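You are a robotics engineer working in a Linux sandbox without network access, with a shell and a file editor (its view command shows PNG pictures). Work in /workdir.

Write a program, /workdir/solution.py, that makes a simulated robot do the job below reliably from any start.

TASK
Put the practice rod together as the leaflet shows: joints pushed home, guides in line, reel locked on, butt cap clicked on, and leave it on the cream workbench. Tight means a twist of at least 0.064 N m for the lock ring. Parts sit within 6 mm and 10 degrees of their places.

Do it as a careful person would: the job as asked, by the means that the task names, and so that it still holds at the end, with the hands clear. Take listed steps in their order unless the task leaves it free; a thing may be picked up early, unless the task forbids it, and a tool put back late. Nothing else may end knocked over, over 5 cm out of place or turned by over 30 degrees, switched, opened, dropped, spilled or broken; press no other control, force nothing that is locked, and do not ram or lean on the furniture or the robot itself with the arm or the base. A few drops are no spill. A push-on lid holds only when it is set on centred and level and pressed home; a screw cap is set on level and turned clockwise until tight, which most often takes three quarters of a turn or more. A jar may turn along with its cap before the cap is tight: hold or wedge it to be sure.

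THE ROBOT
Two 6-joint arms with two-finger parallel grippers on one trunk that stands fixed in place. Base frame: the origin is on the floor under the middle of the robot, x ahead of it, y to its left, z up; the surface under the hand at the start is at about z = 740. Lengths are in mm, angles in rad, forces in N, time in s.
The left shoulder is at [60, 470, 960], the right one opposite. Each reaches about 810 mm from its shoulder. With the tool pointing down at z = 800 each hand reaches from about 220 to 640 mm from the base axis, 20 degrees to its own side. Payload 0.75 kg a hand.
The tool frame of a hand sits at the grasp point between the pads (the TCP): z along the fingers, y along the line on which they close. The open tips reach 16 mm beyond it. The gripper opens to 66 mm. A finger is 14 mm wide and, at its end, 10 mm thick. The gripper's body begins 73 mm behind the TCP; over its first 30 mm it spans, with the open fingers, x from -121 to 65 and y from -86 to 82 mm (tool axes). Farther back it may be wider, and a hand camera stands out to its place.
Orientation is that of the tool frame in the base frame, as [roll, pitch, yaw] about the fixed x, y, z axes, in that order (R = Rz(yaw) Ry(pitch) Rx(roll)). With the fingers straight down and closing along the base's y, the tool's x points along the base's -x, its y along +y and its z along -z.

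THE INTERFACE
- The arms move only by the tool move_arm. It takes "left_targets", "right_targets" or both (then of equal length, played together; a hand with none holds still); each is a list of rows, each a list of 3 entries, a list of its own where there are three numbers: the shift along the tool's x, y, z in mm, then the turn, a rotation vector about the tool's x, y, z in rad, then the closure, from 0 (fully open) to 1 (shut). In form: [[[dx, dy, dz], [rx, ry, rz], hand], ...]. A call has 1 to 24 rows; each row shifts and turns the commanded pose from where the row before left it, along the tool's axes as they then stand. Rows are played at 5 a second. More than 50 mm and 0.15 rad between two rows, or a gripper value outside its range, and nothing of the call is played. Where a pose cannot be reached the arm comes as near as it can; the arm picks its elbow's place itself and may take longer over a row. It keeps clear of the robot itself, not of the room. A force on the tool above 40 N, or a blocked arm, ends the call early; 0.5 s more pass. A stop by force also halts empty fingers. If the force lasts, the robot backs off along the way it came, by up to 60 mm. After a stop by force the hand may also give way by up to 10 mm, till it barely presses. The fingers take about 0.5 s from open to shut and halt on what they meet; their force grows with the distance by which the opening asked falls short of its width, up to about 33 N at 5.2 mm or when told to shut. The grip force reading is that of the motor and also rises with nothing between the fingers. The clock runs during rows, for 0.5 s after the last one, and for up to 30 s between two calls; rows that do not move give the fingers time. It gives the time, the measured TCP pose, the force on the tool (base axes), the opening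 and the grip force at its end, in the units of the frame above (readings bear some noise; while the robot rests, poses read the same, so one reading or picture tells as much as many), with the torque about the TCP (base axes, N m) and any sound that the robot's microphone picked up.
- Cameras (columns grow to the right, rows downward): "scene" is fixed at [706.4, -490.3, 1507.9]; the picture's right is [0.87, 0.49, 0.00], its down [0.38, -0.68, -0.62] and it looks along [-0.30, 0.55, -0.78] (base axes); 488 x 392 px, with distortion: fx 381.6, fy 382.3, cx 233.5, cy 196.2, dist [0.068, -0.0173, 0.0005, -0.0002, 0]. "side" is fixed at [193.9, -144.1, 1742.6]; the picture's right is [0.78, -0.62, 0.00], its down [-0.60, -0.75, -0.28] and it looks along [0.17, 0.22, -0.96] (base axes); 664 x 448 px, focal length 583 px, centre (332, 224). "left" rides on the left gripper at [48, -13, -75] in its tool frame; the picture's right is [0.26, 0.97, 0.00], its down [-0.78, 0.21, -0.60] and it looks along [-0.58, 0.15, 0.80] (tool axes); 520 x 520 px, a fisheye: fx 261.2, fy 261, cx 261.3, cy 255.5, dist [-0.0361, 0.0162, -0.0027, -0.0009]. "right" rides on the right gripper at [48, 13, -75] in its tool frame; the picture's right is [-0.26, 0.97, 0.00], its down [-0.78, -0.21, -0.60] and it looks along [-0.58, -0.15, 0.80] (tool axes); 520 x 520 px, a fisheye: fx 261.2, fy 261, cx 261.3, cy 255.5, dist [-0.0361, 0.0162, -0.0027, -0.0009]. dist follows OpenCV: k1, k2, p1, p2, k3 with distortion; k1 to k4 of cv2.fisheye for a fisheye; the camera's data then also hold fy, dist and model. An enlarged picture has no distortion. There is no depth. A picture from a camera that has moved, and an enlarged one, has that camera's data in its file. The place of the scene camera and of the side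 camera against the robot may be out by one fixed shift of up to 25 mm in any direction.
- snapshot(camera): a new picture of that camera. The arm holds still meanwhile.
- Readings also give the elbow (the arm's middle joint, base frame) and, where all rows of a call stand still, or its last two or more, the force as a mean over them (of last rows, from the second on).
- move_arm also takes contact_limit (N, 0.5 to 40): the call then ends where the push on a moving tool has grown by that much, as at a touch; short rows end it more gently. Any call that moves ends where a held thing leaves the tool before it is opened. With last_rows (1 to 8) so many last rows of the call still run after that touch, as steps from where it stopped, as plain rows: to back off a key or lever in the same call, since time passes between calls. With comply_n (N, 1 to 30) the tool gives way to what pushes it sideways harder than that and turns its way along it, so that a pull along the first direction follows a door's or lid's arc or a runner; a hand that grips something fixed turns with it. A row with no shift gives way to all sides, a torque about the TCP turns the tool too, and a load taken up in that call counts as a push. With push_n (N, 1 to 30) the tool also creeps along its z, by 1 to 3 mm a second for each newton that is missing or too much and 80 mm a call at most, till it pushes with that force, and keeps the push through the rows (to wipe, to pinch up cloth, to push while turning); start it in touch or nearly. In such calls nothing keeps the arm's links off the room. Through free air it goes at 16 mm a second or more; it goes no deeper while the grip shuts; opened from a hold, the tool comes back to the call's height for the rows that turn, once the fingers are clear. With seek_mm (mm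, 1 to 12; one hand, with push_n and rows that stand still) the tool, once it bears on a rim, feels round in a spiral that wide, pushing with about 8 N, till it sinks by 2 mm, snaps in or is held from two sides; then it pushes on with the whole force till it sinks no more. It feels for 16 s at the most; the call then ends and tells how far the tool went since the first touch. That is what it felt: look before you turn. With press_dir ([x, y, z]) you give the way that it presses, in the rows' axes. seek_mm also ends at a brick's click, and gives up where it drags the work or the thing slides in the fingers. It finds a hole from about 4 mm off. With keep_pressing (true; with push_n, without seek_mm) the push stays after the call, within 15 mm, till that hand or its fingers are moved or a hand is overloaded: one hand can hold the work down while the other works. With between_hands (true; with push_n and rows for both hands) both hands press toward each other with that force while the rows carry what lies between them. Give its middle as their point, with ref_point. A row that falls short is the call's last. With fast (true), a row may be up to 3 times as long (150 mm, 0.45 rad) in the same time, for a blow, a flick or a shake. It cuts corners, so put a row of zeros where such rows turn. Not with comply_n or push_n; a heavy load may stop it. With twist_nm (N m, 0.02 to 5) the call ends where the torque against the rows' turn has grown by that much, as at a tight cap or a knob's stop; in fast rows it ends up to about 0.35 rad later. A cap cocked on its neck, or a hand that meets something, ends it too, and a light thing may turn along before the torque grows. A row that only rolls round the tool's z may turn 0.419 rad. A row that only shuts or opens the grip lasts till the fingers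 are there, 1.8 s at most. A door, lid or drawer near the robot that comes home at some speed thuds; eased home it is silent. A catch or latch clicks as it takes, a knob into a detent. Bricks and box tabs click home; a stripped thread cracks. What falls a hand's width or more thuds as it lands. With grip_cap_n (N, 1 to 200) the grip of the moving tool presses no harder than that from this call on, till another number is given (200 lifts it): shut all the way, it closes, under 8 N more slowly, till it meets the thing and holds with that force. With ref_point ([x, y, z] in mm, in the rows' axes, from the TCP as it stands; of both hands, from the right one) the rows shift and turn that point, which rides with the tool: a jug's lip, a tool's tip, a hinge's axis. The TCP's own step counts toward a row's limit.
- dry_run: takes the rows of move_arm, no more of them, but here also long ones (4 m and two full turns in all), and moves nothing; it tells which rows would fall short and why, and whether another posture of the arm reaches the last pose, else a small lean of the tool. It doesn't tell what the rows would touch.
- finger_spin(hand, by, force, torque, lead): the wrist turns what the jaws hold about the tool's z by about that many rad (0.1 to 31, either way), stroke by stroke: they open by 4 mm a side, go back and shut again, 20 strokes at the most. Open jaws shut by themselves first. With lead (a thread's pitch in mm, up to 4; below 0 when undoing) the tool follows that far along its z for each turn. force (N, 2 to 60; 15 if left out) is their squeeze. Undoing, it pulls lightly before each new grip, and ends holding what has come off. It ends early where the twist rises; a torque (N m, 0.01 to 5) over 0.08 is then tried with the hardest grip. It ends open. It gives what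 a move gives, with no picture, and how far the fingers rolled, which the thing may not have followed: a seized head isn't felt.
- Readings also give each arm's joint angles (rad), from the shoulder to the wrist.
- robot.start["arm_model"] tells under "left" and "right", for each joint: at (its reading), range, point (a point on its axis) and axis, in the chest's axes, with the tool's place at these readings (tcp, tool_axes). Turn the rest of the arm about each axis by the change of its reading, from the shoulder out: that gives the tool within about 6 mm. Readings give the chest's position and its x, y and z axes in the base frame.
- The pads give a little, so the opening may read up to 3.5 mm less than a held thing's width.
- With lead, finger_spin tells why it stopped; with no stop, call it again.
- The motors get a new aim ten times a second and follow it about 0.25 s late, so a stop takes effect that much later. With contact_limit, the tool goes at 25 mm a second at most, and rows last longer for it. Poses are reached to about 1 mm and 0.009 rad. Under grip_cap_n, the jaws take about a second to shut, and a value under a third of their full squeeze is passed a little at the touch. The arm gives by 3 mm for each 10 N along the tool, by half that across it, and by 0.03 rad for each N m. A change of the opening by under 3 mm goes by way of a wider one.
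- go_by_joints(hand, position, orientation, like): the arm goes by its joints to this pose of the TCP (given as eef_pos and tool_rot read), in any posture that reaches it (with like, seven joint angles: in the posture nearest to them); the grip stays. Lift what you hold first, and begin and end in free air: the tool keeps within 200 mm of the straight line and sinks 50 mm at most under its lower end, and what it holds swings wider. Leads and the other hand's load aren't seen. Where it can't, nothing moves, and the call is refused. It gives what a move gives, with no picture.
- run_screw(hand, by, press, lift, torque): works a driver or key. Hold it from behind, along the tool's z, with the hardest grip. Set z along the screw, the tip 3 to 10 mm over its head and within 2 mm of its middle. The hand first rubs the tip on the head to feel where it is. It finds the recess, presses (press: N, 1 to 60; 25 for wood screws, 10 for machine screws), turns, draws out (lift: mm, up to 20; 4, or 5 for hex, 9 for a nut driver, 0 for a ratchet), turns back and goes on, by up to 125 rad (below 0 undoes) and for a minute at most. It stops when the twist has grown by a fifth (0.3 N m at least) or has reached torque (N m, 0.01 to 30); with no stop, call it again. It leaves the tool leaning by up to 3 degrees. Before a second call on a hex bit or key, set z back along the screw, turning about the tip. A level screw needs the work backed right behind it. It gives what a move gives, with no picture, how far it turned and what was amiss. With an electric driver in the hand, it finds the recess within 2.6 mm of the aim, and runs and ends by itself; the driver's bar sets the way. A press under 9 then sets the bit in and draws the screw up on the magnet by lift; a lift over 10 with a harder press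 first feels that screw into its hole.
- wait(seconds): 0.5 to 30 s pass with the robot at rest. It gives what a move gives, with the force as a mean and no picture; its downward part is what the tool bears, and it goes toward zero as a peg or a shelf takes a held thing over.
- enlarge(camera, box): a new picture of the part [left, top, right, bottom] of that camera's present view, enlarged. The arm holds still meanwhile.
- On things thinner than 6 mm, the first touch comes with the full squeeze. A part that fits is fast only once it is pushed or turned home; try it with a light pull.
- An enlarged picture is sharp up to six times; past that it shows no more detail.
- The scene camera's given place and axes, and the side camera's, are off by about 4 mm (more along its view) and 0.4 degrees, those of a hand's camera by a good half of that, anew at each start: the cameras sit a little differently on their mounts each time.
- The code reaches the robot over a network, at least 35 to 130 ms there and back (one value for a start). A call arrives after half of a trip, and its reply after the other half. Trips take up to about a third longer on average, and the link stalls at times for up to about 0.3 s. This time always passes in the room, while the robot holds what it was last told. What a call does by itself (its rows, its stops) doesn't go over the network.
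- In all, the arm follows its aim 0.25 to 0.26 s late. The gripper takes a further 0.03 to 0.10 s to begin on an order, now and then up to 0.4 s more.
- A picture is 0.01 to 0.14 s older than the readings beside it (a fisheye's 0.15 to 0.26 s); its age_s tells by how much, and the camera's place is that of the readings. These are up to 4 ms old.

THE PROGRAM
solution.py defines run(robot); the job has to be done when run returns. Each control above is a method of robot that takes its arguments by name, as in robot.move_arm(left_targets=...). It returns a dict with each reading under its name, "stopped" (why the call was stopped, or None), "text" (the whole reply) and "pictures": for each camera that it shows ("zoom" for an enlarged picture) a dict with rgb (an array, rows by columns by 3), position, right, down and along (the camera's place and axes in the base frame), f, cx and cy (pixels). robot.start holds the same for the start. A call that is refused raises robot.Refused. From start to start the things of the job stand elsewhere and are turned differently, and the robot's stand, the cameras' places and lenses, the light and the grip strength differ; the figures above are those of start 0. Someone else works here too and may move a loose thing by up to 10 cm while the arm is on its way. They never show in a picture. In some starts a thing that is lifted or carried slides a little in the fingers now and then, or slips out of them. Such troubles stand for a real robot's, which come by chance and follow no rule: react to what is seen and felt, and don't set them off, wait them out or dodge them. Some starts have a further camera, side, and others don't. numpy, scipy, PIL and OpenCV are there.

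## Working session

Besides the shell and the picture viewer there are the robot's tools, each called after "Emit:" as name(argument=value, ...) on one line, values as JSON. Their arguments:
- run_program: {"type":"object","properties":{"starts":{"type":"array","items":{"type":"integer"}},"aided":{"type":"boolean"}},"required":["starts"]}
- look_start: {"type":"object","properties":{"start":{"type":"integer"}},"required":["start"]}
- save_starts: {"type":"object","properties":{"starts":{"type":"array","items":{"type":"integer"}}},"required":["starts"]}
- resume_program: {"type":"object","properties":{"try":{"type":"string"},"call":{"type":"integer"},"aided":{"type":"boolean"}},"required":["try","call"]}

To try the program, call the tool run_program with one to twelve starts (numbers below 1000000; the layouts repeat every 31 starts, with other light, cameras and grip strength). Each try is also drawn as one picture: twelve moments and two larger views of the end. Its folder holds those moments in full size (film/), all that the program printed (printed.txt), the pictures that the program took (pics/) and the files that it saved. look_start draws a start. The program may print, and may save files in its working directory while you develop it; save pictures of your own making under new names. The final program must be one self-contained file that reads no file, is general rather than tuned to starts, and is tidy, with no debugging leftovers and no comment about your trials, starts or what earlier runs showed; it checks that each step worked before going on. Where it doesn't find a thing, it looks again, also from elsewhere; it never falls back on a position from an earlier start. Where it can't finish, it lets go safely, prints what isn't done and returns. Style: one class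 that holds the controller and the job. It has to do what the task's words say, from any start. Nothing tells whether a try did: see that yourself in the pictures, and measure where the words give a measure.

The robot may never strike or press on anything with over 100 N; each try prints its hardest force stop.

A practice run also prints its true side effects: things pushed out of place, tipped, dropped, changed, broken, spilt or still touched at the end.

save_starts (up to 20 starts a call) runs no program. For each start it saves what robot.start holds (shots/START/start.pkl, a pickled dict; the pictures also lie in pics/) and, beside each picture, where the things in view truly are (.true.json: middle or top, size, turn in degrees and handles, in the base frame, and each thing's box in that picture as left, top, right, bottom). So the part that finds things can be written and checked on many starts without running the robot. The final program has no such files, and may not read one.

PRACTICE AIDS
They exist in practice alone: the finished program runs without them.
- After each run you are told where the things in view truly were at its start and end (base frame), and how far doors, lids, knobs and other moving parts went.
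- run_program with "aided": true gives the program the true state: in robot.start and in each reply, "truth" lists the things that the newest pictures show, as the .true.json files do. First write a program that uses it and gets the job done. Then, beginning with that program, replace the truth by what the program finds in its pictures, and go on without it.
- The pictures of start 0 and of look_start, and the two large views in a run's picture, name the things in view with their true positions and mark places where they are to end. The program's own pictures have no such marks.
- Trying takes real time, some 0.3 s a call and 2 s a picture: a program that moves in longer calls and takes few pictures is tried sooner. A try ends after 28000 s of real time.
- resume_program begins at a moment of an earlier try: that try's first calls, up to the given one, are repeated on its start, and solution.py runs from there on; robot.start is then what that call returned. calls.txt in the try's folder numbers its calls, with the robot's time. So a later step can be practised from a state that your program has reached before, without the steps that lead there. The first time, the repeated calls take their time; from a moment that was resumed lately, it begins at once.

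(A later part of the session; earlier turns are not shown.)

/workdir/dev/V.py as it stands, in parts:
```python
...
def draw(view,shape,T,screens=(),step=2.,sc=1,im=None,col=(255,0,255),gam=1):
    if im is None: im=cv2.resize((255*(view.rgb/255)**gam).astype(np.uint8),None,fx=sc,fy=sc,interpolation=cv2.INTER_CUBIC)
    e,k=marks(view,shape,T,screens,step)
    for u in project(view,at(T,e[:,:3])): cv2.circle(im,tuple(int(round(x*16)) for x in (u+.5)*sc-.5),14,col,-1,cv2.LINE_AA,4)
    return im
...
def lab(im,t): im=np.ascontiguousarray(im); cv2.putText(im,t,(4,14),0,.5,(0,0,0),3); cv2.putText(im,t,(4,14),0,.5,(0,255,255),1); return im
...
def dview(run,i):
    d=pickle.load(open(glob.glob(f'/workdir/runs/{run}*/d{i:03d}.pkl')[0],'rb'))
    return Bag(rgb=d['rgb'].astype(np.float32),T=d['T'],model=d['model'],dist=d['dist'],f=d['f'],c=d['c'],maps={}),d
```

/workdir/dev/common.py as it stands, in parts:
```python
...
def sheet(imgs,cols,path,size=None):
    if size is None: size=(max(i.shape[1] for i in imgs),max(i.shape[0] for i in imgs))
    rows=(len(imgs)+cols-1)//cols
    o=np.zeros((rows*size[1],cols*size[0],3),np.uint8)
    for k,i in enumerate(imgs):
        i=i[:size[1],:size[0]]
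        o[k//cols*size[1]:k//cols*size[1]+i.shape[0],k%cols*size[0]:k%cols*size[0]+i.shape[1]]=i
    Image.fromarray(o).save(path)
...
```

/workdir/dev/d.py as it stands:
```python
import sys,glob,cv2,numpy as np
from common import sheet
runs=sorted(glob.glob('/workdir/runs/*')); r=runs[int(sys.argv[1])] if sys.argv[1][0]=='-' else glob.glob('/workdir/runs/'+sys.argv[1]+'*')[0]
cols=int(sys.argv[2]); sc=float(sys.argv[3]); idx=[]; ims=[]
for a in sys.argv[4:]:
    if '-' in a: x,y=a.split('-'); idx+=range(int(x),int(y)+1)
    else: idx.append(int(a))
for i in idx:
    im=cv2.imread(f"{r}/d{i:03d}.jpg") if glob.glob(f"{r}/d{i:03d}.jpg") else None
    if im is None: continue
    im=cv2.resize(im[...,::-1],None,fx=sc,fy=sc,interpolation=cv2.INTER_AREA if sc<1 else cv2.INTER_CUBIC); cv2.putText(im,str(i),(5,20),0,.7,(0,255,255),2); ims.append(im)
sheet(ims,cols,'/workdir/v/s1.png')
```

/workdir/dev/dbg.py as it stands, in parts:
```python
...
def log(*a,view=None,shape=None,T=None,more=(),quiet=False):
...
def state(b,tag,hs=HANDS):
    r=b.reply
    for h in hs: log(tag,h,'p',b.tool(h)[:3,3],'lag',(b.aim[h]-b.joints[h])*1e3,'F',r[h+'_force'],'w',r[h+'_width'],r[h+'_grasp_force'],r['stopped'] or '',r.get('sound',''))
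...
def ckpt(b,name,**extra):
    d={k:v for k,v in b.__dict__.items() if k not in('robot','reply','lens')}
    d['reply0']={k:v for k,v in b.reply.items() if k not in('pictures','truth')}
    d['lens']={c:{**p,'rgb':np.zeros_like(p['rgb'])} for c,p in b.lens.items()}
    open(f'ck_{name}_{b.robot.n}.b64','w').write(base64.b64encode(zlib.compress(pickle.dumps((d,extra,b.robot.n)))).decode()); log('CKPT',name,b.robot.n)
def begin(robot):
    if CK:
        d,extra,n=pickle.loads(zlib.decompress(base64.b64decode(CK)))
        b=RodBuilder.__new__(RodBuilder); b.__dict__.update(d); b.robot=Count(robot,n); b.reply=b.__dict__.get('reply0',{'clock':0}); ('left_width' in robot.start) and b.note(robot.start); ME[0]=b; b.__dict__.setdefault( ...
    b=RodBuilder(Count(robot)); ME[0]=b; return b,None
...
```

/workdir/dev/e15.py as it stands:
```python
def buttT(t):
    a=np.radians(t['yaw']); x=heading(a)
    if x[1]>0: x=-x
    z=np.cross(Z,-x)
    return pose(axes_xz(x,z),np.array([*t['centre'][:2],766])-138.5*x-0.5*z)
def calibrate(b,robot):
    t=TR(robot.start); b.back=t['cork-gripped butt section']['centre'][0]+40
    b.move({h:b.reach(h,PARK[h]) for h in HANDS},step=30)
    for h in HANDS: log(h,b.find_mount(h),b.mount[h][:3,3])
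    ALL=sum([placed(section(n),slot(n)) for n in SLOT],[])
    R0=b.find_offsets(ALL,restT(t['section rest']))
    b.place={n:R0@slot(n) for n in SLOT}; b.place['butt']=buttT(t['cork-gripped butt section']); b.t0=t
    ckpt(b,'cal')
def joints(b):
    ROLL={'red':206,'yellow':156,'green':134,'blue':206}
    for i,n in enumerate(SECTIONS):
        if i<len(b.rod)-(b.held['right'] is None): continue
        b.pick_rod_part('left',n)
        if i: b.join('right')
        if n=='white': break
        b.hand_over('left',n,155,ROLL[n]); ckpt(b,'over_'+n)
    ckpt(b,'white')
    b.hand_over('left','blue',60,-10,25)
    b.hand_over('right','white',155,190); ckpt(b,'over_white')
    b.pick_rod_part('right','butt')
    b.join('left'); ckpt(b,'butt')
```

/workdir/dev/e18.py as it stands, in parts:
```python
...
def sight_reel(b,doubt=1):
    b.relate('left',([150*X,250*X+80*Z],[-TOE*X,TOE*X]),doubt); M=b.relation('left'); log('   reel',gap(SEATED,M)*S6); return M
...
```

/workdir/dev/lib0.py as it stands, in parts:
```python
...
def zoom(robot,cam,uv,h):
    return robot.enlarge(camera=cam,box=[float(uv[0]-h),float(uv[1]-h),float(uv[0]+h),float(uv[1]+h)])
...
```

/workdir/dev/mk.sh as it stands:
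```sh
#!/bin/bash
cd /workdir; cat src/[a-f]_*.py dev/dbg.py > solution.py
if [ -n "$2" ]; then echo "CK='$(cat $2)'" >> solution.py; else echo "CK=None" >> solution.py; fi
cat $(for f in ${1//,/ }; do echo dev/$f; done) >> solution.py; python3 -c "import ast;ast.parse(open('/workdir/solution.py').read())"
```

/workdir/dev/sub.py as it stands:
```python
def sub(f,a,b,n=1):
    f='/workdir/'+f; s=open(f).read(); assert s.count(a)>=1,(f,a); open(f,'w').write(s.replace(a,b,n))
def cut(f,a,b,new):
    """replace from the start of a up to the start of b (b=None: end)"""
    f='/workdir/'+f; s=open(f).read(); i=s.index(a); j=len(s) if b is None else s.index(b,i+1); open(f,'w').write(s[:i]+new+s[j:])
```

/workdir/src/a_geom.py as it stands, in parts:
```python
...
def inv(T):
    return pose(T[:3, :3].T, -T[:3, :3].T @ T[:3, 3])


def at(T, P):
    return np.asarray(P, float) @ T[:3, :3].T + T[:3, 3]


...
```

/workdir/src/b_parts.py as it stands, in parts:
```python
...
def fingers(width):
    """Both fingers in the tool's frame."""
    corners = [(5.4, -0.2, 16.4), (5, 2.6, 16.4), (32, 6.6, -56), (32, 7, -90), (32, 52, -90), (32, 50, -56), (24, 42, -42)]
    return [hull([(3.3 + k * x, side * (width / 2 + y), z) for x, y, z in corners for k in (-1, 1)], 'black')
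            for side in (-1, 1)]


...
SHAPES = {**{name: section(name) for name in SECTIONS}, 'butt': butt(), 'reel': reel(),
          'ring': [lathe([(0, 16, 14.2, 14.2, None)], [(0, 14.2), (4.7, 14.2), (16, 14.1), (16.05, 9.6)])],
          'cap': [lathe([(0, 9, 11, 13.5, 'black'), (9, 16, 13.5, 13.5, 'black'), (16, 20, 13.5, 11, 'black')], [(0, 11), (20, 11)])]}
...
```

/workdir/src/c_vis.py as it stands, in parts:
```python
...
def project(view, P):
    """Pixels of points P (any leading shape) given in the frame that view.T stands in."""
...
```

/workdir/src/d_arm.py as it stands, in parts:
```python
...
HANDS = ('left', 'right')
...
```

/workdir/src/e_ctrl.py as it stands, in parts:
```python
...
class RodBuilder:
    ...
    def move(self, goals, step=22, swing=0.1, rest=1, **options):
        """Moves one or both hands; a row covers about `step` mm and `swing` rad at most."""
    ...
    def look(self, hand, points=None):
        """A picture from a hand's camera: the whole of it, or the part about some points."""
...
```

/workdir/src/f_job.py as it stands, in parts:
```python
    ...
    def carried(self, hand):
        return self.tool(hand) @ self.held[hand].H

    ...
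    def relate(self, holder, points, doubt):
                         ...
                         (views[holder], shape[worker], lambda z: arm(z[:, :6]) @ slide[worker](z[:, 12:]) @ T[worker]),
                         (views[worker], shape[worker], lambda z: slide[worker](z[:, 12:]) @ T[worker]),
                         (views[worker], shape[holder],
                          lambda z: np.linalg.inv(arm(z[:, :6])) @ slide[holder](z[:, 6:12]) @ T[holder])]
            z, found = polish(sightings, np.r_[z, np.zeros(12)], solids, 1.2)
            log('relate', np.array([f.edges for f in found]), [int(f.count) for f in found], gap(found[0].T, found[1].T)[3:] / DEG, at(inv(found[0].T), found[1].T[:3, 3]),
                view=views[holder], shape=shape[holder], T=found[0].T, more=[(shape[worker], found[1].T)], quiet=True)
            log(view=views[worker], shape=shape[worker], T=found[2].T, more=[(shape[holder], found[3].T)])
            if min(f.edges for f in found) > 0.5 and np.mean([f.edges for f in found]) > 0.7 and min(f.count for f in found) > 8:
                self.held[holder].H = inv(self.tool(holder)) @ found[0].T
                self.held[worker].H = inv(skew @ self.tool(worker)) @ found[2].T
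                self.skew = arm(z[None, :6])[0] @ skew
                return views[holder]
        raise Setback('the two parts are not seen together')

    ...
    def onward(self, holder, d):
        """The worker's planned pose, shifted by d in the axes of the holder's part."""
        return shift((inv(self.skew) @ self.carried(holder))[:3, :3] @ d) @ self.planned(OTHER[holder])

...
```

View /workdir/v/s1.png

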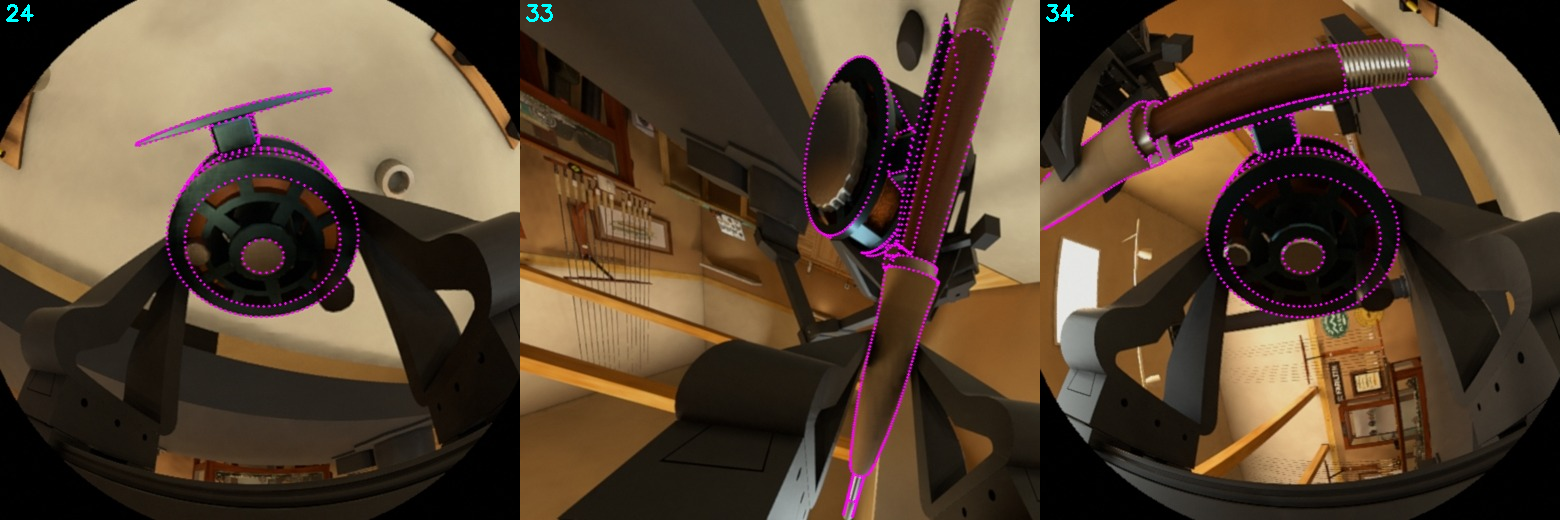

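View /workdir/v/s2.png

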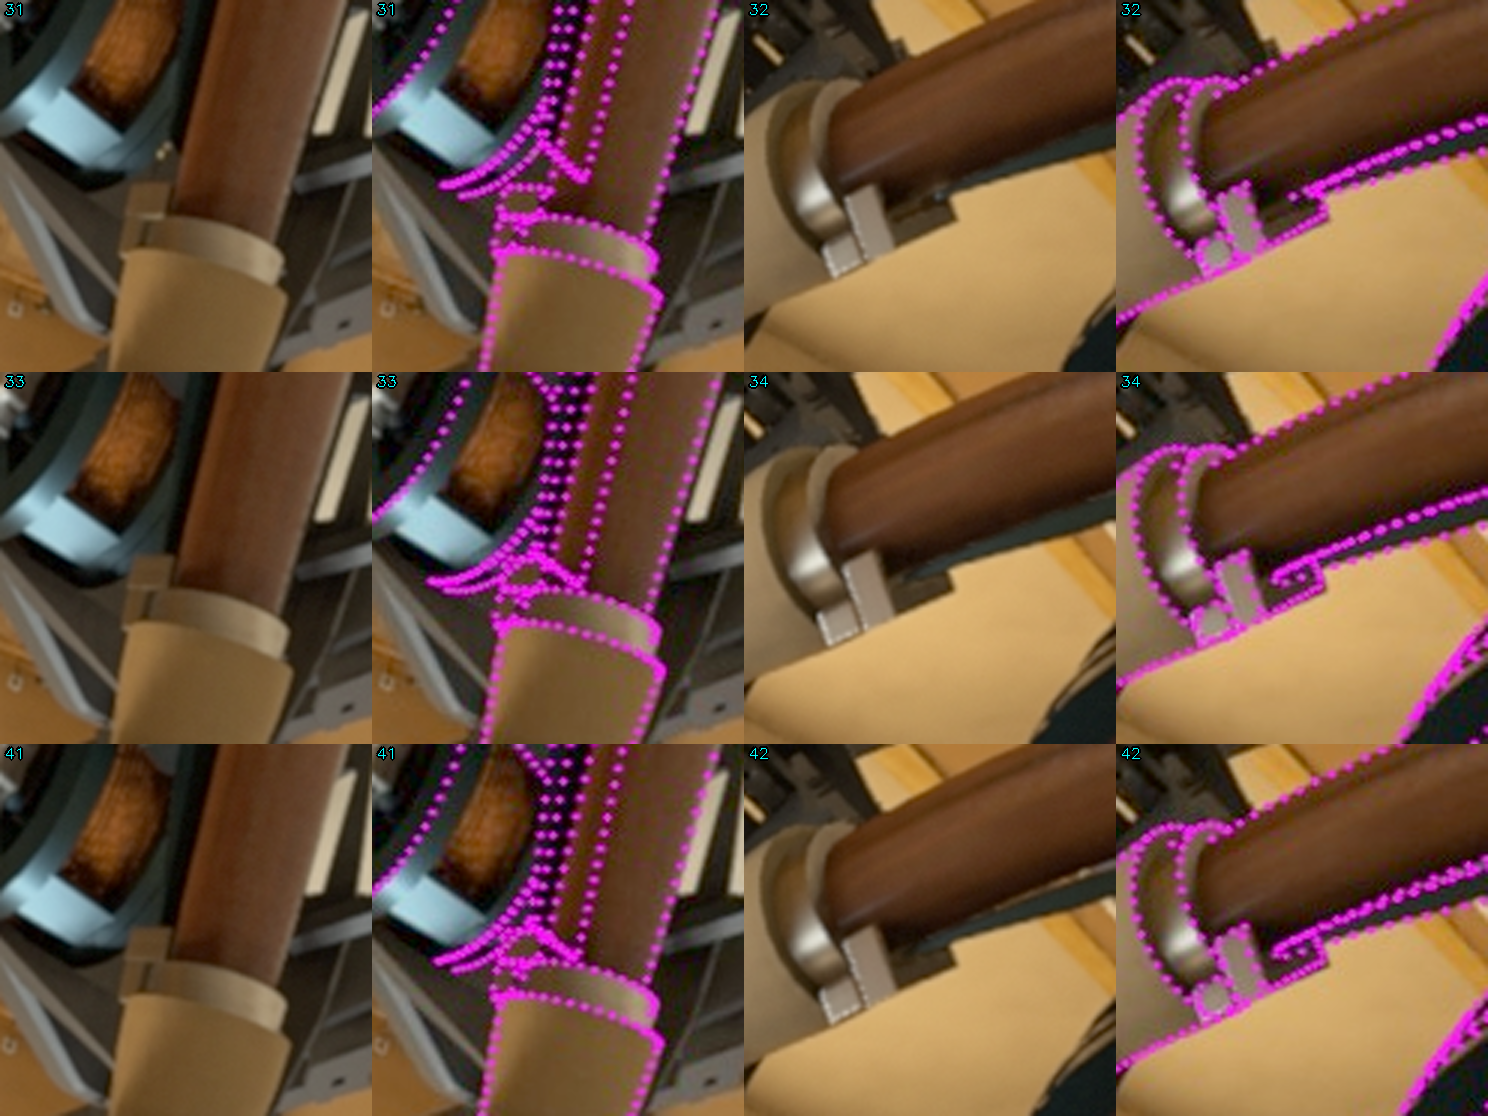

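```bash
cd /workdir && ls v | head -30; for r in 003_start0 004_start2; do ls runs/$r/pics | grep png | tr '\n' ' '; echo; done; grep -v "^[0-9]* \(snapshot\|enlarge\)" runs/023_start4/texts.txt | tail -14 | cut -c1-260
```

```text
s1.png
s2.png
s3.png
000_left.png 000_right.png 000_scene.png 000_side.png 001_zoom.png 002_zoom.png 003_zoom.png 004_zoom.png 005_zoom.png 006_zoom.png 007_zoom.png 008_zoom.png 009_zoom.png 010_zoom.png 011_zoom.png 012_zoom.png 
000_left.png 000_right.png 000_scene.png 000_side.png 001_zoom.png 002_zoom.png 003_zoom.png 004_zoom.png 005_zoom.png 
77 move_arm {} clock: 173.9 | right joints allow a turn about the tool's z of: [0.524, -5.411]
79 move_arm {} clock: 176.0 | right joints allow a turn about the tool's z of: [0.524, -5.411]
82 move_arm {} clock: 178.7 | right joints allow a turn about the tool's z of: [0.524, -5.411]
83 move_arm {} clock: 180.3 | right joints allow a turn about the tool's z of: [0.524, -5.585]
86 move_arm {} clock: 182.7 | right joints allow a turn about the tool's z of: [0.524, -5.411]
87 move_arm {} clock: 184.5 | right joints allow a turn about the tool's z of: [0.524, -5.585]
90 move_arm {} clock: 187.6 | right joints allow a turn about the tool's z of: [0.349, -5.585]
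93 move_arm {} clock: 190.6 | right joints allow a turn about the tool's z of: [0.349, -5.585]
96 move_arm {} clock: 193.4 | right joints allow a turn about the tool's z of: [0.349, -5.585]
99 move_arm {} clock: 196.5 | right joints allow a turn about the tool's z of: [0.349, -5.585]
102 move_arm {} clock: 199.7 | right joints allow a turn about the tool's z of: [0.349, -5.585]
105 move_arm {} clock: 202.2 | left joints allow a turn about the tool's z of: [4.189, -1.745] | right joints allow a turn about the tool's z of: [0.349, -5.585]
108 move_arm {} clock: 204.7 | right joints allow a turn about the tool's z of: [0.349, -5.585]
109 move_arm {} clock: 206.5 | right joints allow a turn about the tool's z of: [0.349, -5.585]
```

```bash
cd /workdir/dev && python3 - <<'E'
from V import *
fs=sorted(glob.glob('/workdir/runs/003_start0/pics/*zoom.png'))+sorted(glob.glob('/workdir/runs/004_start2/pics/*zoom.png'))
sheet([lab(cv2.resize(np.array(Image.open(f).convert('RGB')),(220,180),interpolation=cv2.INTER_AREA),f[14:17]+' '+f[-12:-9]) for f in fs],6,'/workdir/v/s1.png')
E
```

```text
(no output)
```

View /workdir/v/s1.png

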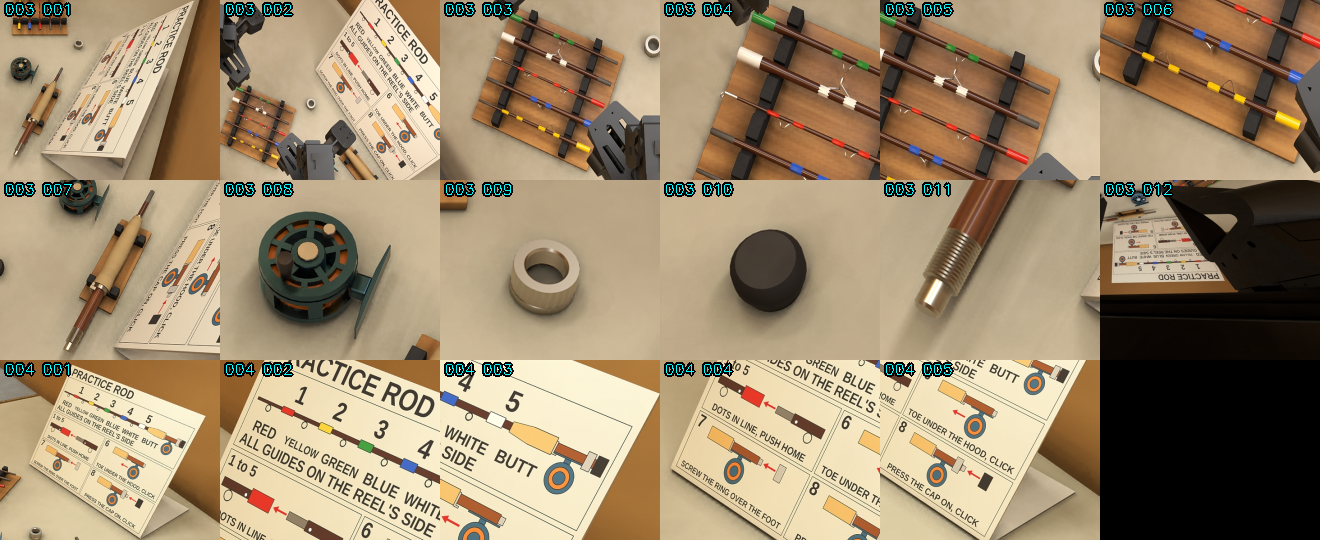

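```bash
cd /workdir/dev && python3 - <<'E'
from V import *
sheet([np.array(Image.open(f'/workdir/runs/004_start2/pics/00{i}_zoom.png').convert('RGB')) for i in (3,5)],2,'/workdir/v/s1.png')
E
```

```text
(no output)
```

View /workdir/v/s1.png

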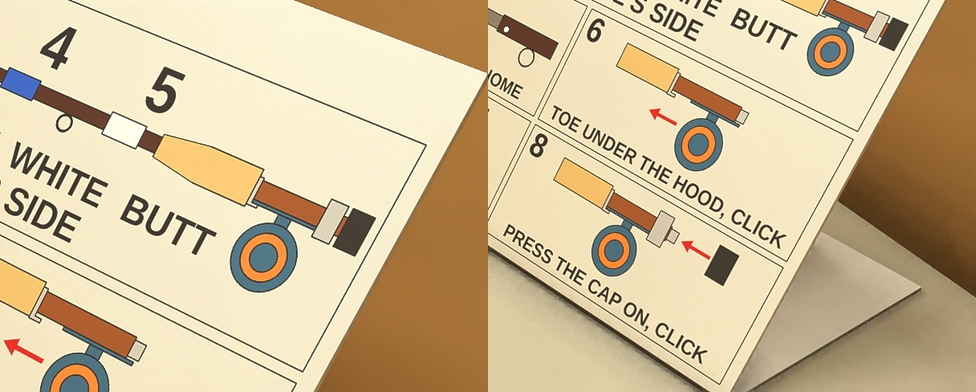

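```bash
cd /workdir/dev && python3 - <<'E'
from sub import *
sub('src/f_job.py',"if min(f.edges for f in found) > 0.5 and np.mean([f.edges for f in found]) > 0.7","if min(f.edges for f in found) > 0.4 and np.mean([f.edges for f in found]) > 0.62")
E
cat > e19.py <<'E'
def zooms(b):
    for h in HANDS:
        v=b.look(h,[at(b.carried('left') if h=='left' else inv(b.skew)@b.carried('left'),[190,0,9])]); log('zoom',h,view=v)
def main(robot):
    b,k=begin(robot)
    def go(d,tag):
        b.move({'right':b.onward('left',np.array(d,float))},step=3); M=sight_reel(b,1.2); log('  ==',tag,'toe',at(M,-31.5*X)-[0,0,8]); return M[0,3]<219
    go((-8,0,-1.5),'contact'); zooms(b)
    for d in [(0,0,-3),(0,0,-3),(0,3,0),(0,3,0),(0,-9,0),(0,-3,0),(0,6,0),(-8,0,0),(-8,0,0),(-8,0,0),(-8,0,0),(-8,0,0)]:
        if go(d,d): break
    state(b,'end'); zooms(b); ckpt(b,'in')
    for i in range(3): go((-4,0,0),'on')
    zooms(b); ckpt(b,'on')
E
./mk.sh e15.py,e18.py,e19.py runs/023_start4/ck_linedreel_89.b64
```

```text
(no output)
```

Emit:
resume_program(try="023_start4", call=89, aided=true)

```text
start 4: the program ran to its end; ended at 224 s after 45 calls; force stops 0; side effects: practice butt is still touched; practice reel is still touched; practice reel spool is still touched; picture: runs/024_start4/film.png
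truly, at the start (base frame, mm): cream workbench top [525.0, 30.0, 740.0], turned -90.0 degrees; red-banded rod section middle [401.0, 310.0, 764.0], turned -95.0 degrees; yellow-banded rod section middle [340.0, 316.0, 764.0], turned 80.0 degrees; green-banded rod section middle [467.0, 298.0, 765.0], turned -98.0 degrees; blue-banded rod section middle [370.0, 312.0, 758.0], turned -8.0 degrees; white-banded rod section middle [445.0, 301.0, 766.0], turned 83.0 degrees; cork-gripped butt section middle [551.0, -153.0, 766.0], turned -94.0 degrees; small fly reel middle [382.0, -2.0, 758.0], turned -177.0 degrees; lock ring middle [411.0, -102.0, 748.0], turned -175.0 degrees; butt cap middle [335.0, -197.0, 750.0], turned 73.0 degrees; blue small fly reel spool middle [378.0, -7.0, 775.0], turned to 0.0 degrees (shut 0.0, open 360.0); blue small fly reel drag knob middle [377.0, -6.0, 743.0], turned to 0.0 degrees (shut 0.0, open 300.0); section rest middle [404.0, 307.0, 754.0], turned -98.0 degrees; grip rest middle [552.0, -143.0, 752.0], turned -94.0 degrees
truly, at the end (base frame, mm): cream workbench top [525.0, 30.0, 740.0], turned -90.0 degrees; red-banded rod section middle [401.0, 310.0, 764.0], turned -95.0 degrees; yellow-banded rod section middle [340.0, 316.0, 764.0], turned 80.0 degrees; green-banded rod section middle [467.0, 298.0, 765.0], turned -98.0 degrees; blue-banded rod section middle [370.0, 312.0, 758.0], turned -8.0 degrees; white-banded rod section middle [445.0, 301.0, 766.0], turned 83.0 degrees; cork-gripped butt section middle [422.0, 8.0, 1024.0], turned 129.0 degrees; small fly reel middle [377.0, -24.0, 951.0], turned 127.0 degrees; lock ring middle [411.0, -102.0, 748.0], turned -175.0 degrees; butt cap middle [335.0, -197.0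, 750.0], turned 73.0 degrees; blue small fly reel spool middle [382.0, -41.0, 949.0], turned to 0.5 degrees (shut 0.0, open 360.0); blue small fly reel drag knob middle [363.0, -15.0, 952.0], turned to 0.0 degrees (shut 0.0, open 300.0); grip rest middle [550.0, -144.0, 752.0], turned -94.0 degrees; leaflet middle [727.0, 46.0, 873.0], turned -82.0 degrees; section rest middle [404.0, 307.0, 754.0], turned -98.0 degrees
truly, parts that move: blue small fly reel spool turns from 0 (shut) to 360 (open) degrees: 0 at the start, 0 to 0 on the way, 0 at the end; blue small fly reel drag knob turns from 0 (shut) to 300 (open) degrees: 0 at the start, 0 to 0 on the way, 0 at the end; blue small fly reel spool turns from 0 (shut) to 360 (open) degrees: 0 at the start, 0 to 0 on the way, 0 at the end; blue small fly reel drag knob turns from 0 (shut) to 300 (open) degrees: 0 at the start, 0 to 0 on the way, 0 at the end; blue small fly reel spool turns from 0 (shut) to 360 (open) degrees: 0 at the start, 0 to 0 on the way, 0 at the end; blue small fly reel drag knob turns from 0 (shut) to 300 (open) degrees: 0 at the start, 0 to 0 on the way, 0 at the end; blue small fly reel spool turns from 0 (shut) to 360 (open) degrees: 0 at the start, 0 to 0 on the way, 0 at the end; blue small fly reel drag knob turns from 0 (shut) to 300 (open) degrees: 0 at the start, 0 to 0 on the way, 0 at the end
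```

```bash
cd /workdir && grep -v "relate" runs/024_start4/log.txt | paste - - | sed 's/  */ /g' | cut -c1-200;  grep -i "click\|thud\|sound" runs/024_start4/texts.txt | cut -c1-200; cd dev; python3 d.py 024 3 1 $(grep zoom ../runs/024_start4/log.txt | sed 's/.*\[\([0-9]*\)\].*/\1/' | tr '\n' ' ')
```

```text
 185.1 reel [ 5.66 -1.61 -0.13 0.67 0.05 -1.64]	 185.1 == contact toe [190.18 -0.71 -0.1 ]
 185.1 [3] zoom left	 185.1 [4] zoom right
 188.1 reel [ 5.61 -1.76 0.03 0.29 -0.18 -1.2 ]	 188.1 == (0, 0, -3) toe [190.12 -1.1 -0.06]
 190.7 reel [ 5.86 -1.37 0.2 0.27 -0.48 -0.94]	 190.7 == (0, 0, -3) toe [190.37 -0.85 -0.06]
 193.5 reel [ 5.68 -1.52 0.14 0.22 -0.32 -0.96]	 193.5 == (0, 3, 0) toe [190.18 -0.99 -0.03]
 196.6 reel [ 5.71 2.05 0.65 0.42 -1.05 -0.7 ]	 196.6 == (0, 3, 0) toe [190.22 2.43 0.07]
 200.4 reel [ 6.33 1.39 1.08 0.62 -2.51 0.46]	 200.4 == (0, -9, 0) toe [190.87 1.14 -0.29]
 203.1 reel [ 5.37 2.58 1.59 0.88 -3.25 2.36]	 203.1 == (0, -3, 0) toe [189.94 1.3 -0.2 ]
 206.3 reel [ 4.52 2.29 1.29 0.26 -3.05 2.81]	 206.3 == (0, 6, 0) toe [189.1 0.75 -0.39]
 209.3 reel [ 3.41 2.25 1.55 0.14 -3.33 2.52]	 209.3 == (-8, 0, 0) toe [187.99 0.87 -0.28]
 212.6 reel [ 1.72 1.92 0.96 0.2 -2.54 2.25]	 212.6 == (-8, 0, 0) toe [186.28 0.69 -0.44]
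 212.6 end left p [ 410.98 9.38 1018.45] lag [ -7.54 -27.54 -4.44 2.53 -1.67 -2.79] F [3.9, 0.0, 0.6] w 23.60 33.10 	 212.6 end right p [364.12 -36.41 945.71] lag [ -6.57 -45.62 -10.96 3.54 0.18 13. ]
 212.6 [23] zoom left	 212.6 [24] zoom right
 212.6 CKPT in 123	 215.8 reel [ 0.88 2.1 0.32 1.84 -0. 1.03]
 215.8 == on toe [185.38 1.53 0.31]	 218.6 reel [ 1.99 1.64 0.89 0.75 -0.64 -0.22]
 218.6 == on toe [186.49 1.76 0.54]	 221.5 reel [0.96 2.17 0.35 1.43 0.12 0.98]
 221.5 == on toe [185.46 1.63 0.41]	 221.5 [31] zoom left
 221.5 [32] zoom right	 221.5 CKPT on 134
```

View /workdir/v/s1.png

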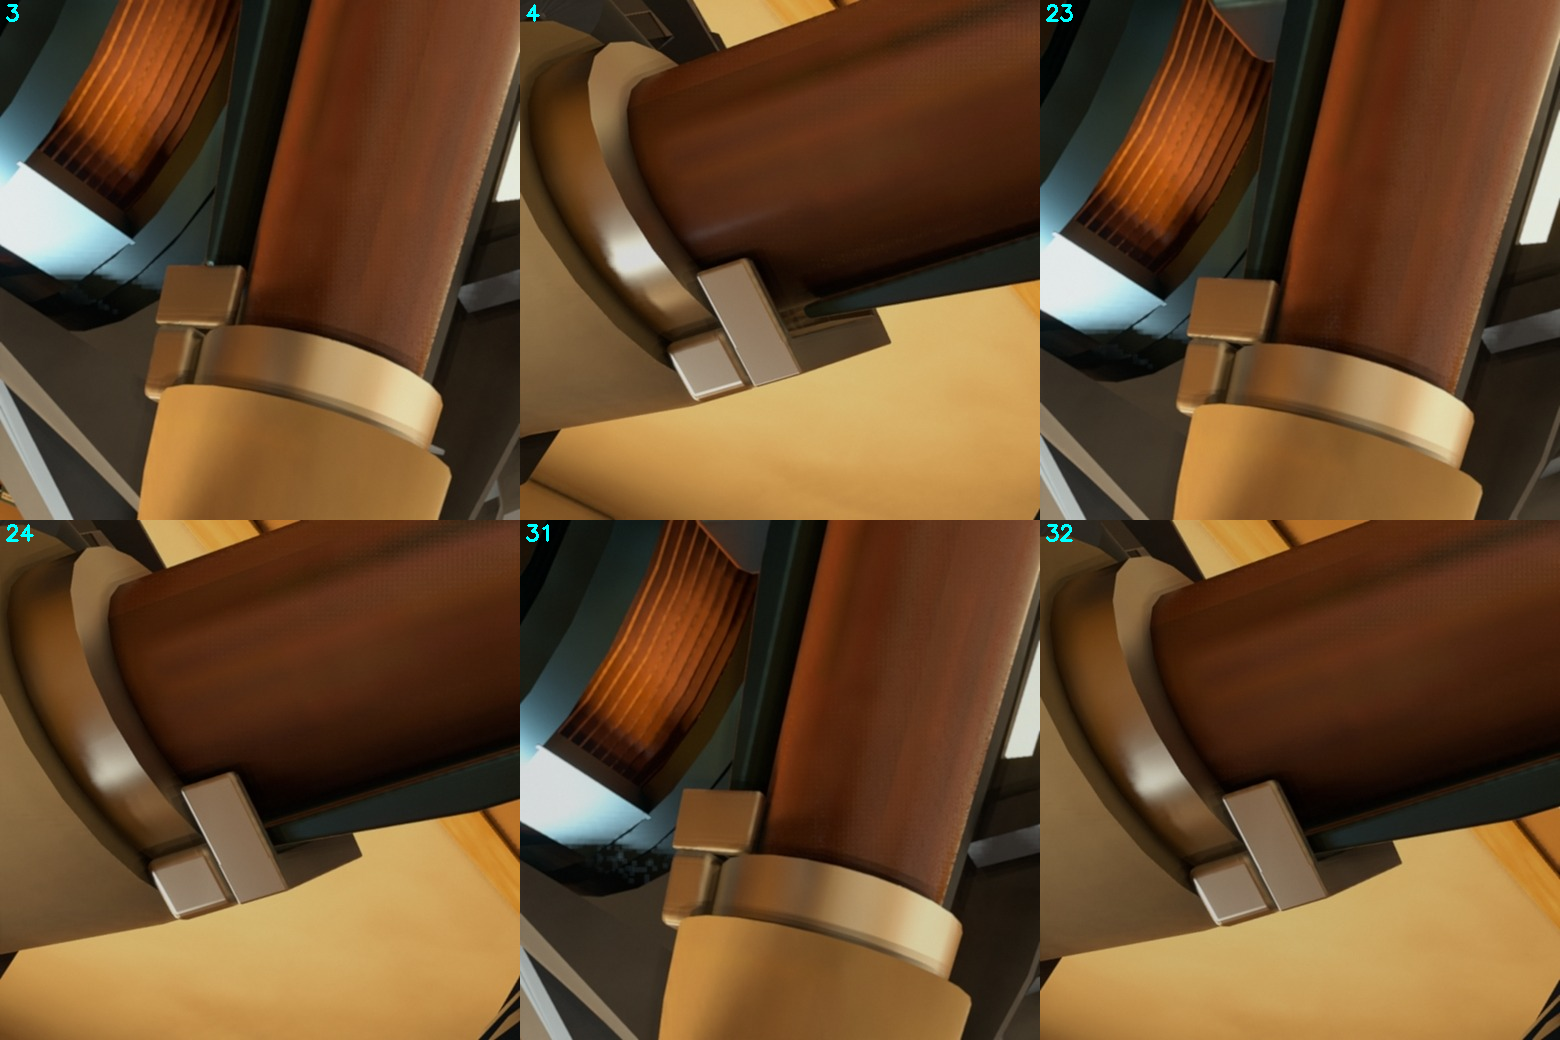

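```bash
cd /workdir && grep move_arm runs/024_start4/texts.txt | cut -c1-170 | tail -6; ls runs/024_start4 | grep -v "^d0"; tail -5 runs/024_start4/calls.txt | cut -c1-200; cd dev; cat > t23.py <<'E'
from t18 import *
ims=[]
for i in (29,30,1,2):
    v,d=dview('024',i); B,R=(d['fitT'],d['more'][0]) if i%2 else (d['more'][0],d['fitT'])
    scr=[(d['tools'][h],fingers(d['width'][h])) for h in HANDS]+[(B,SHAPES['butt'])]
    u=project(v,at(R,[0,0,30])); h=125; u=np.clip(u,h,520-h).astype(int); sc=3
    im=draw(v,SHAPES['reel'],R,scr,step=1.5,sc=sc,gam=.5); ims.append(im[(u[1]-h)*sc:(u[1]+h)*sc,(u[0]-h)*sc:(u[0]+h)*sc])
sheet(ims[:2],2,'/workdir/v/s1.png')
E
python3 t23.py
```

```text
113 move_arm {} clock: 206.3 | right joints allow a turn about the tool's z of: [0.349, -5.585]
116 move_arm {} clock: 209.3 | right joints allow a turn about the tool's z of: [0.349, -5.585]
119 move_arm {} clock: 212.6 | right joints allow a turn about the tool's z of: [0.349, -5.585] | heard: snap
124 move_arm {} clock: 215.8 | right joints allow a turn about the tool's z of: [0.349, -5.585]
127 move_arm {} clock: 218.6 | right joints allow a turn about the tool's z of: [0.349, -5.585]
130 move_arm {} clock: 221.5 | right joints allow a turn about the tool's z of: [0.349, -5.585]
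calls.txt
ck_in_123.b64
ck_on_134.b64
film
film.png
log.txt
pics
printed.txt
solution.py
texts.txt
130 221.5 s move_arm
131 221.6 s enlarge
132 221.7 s snapshot
133 223.4 s enlarge
134 223.6 s enlarge
```

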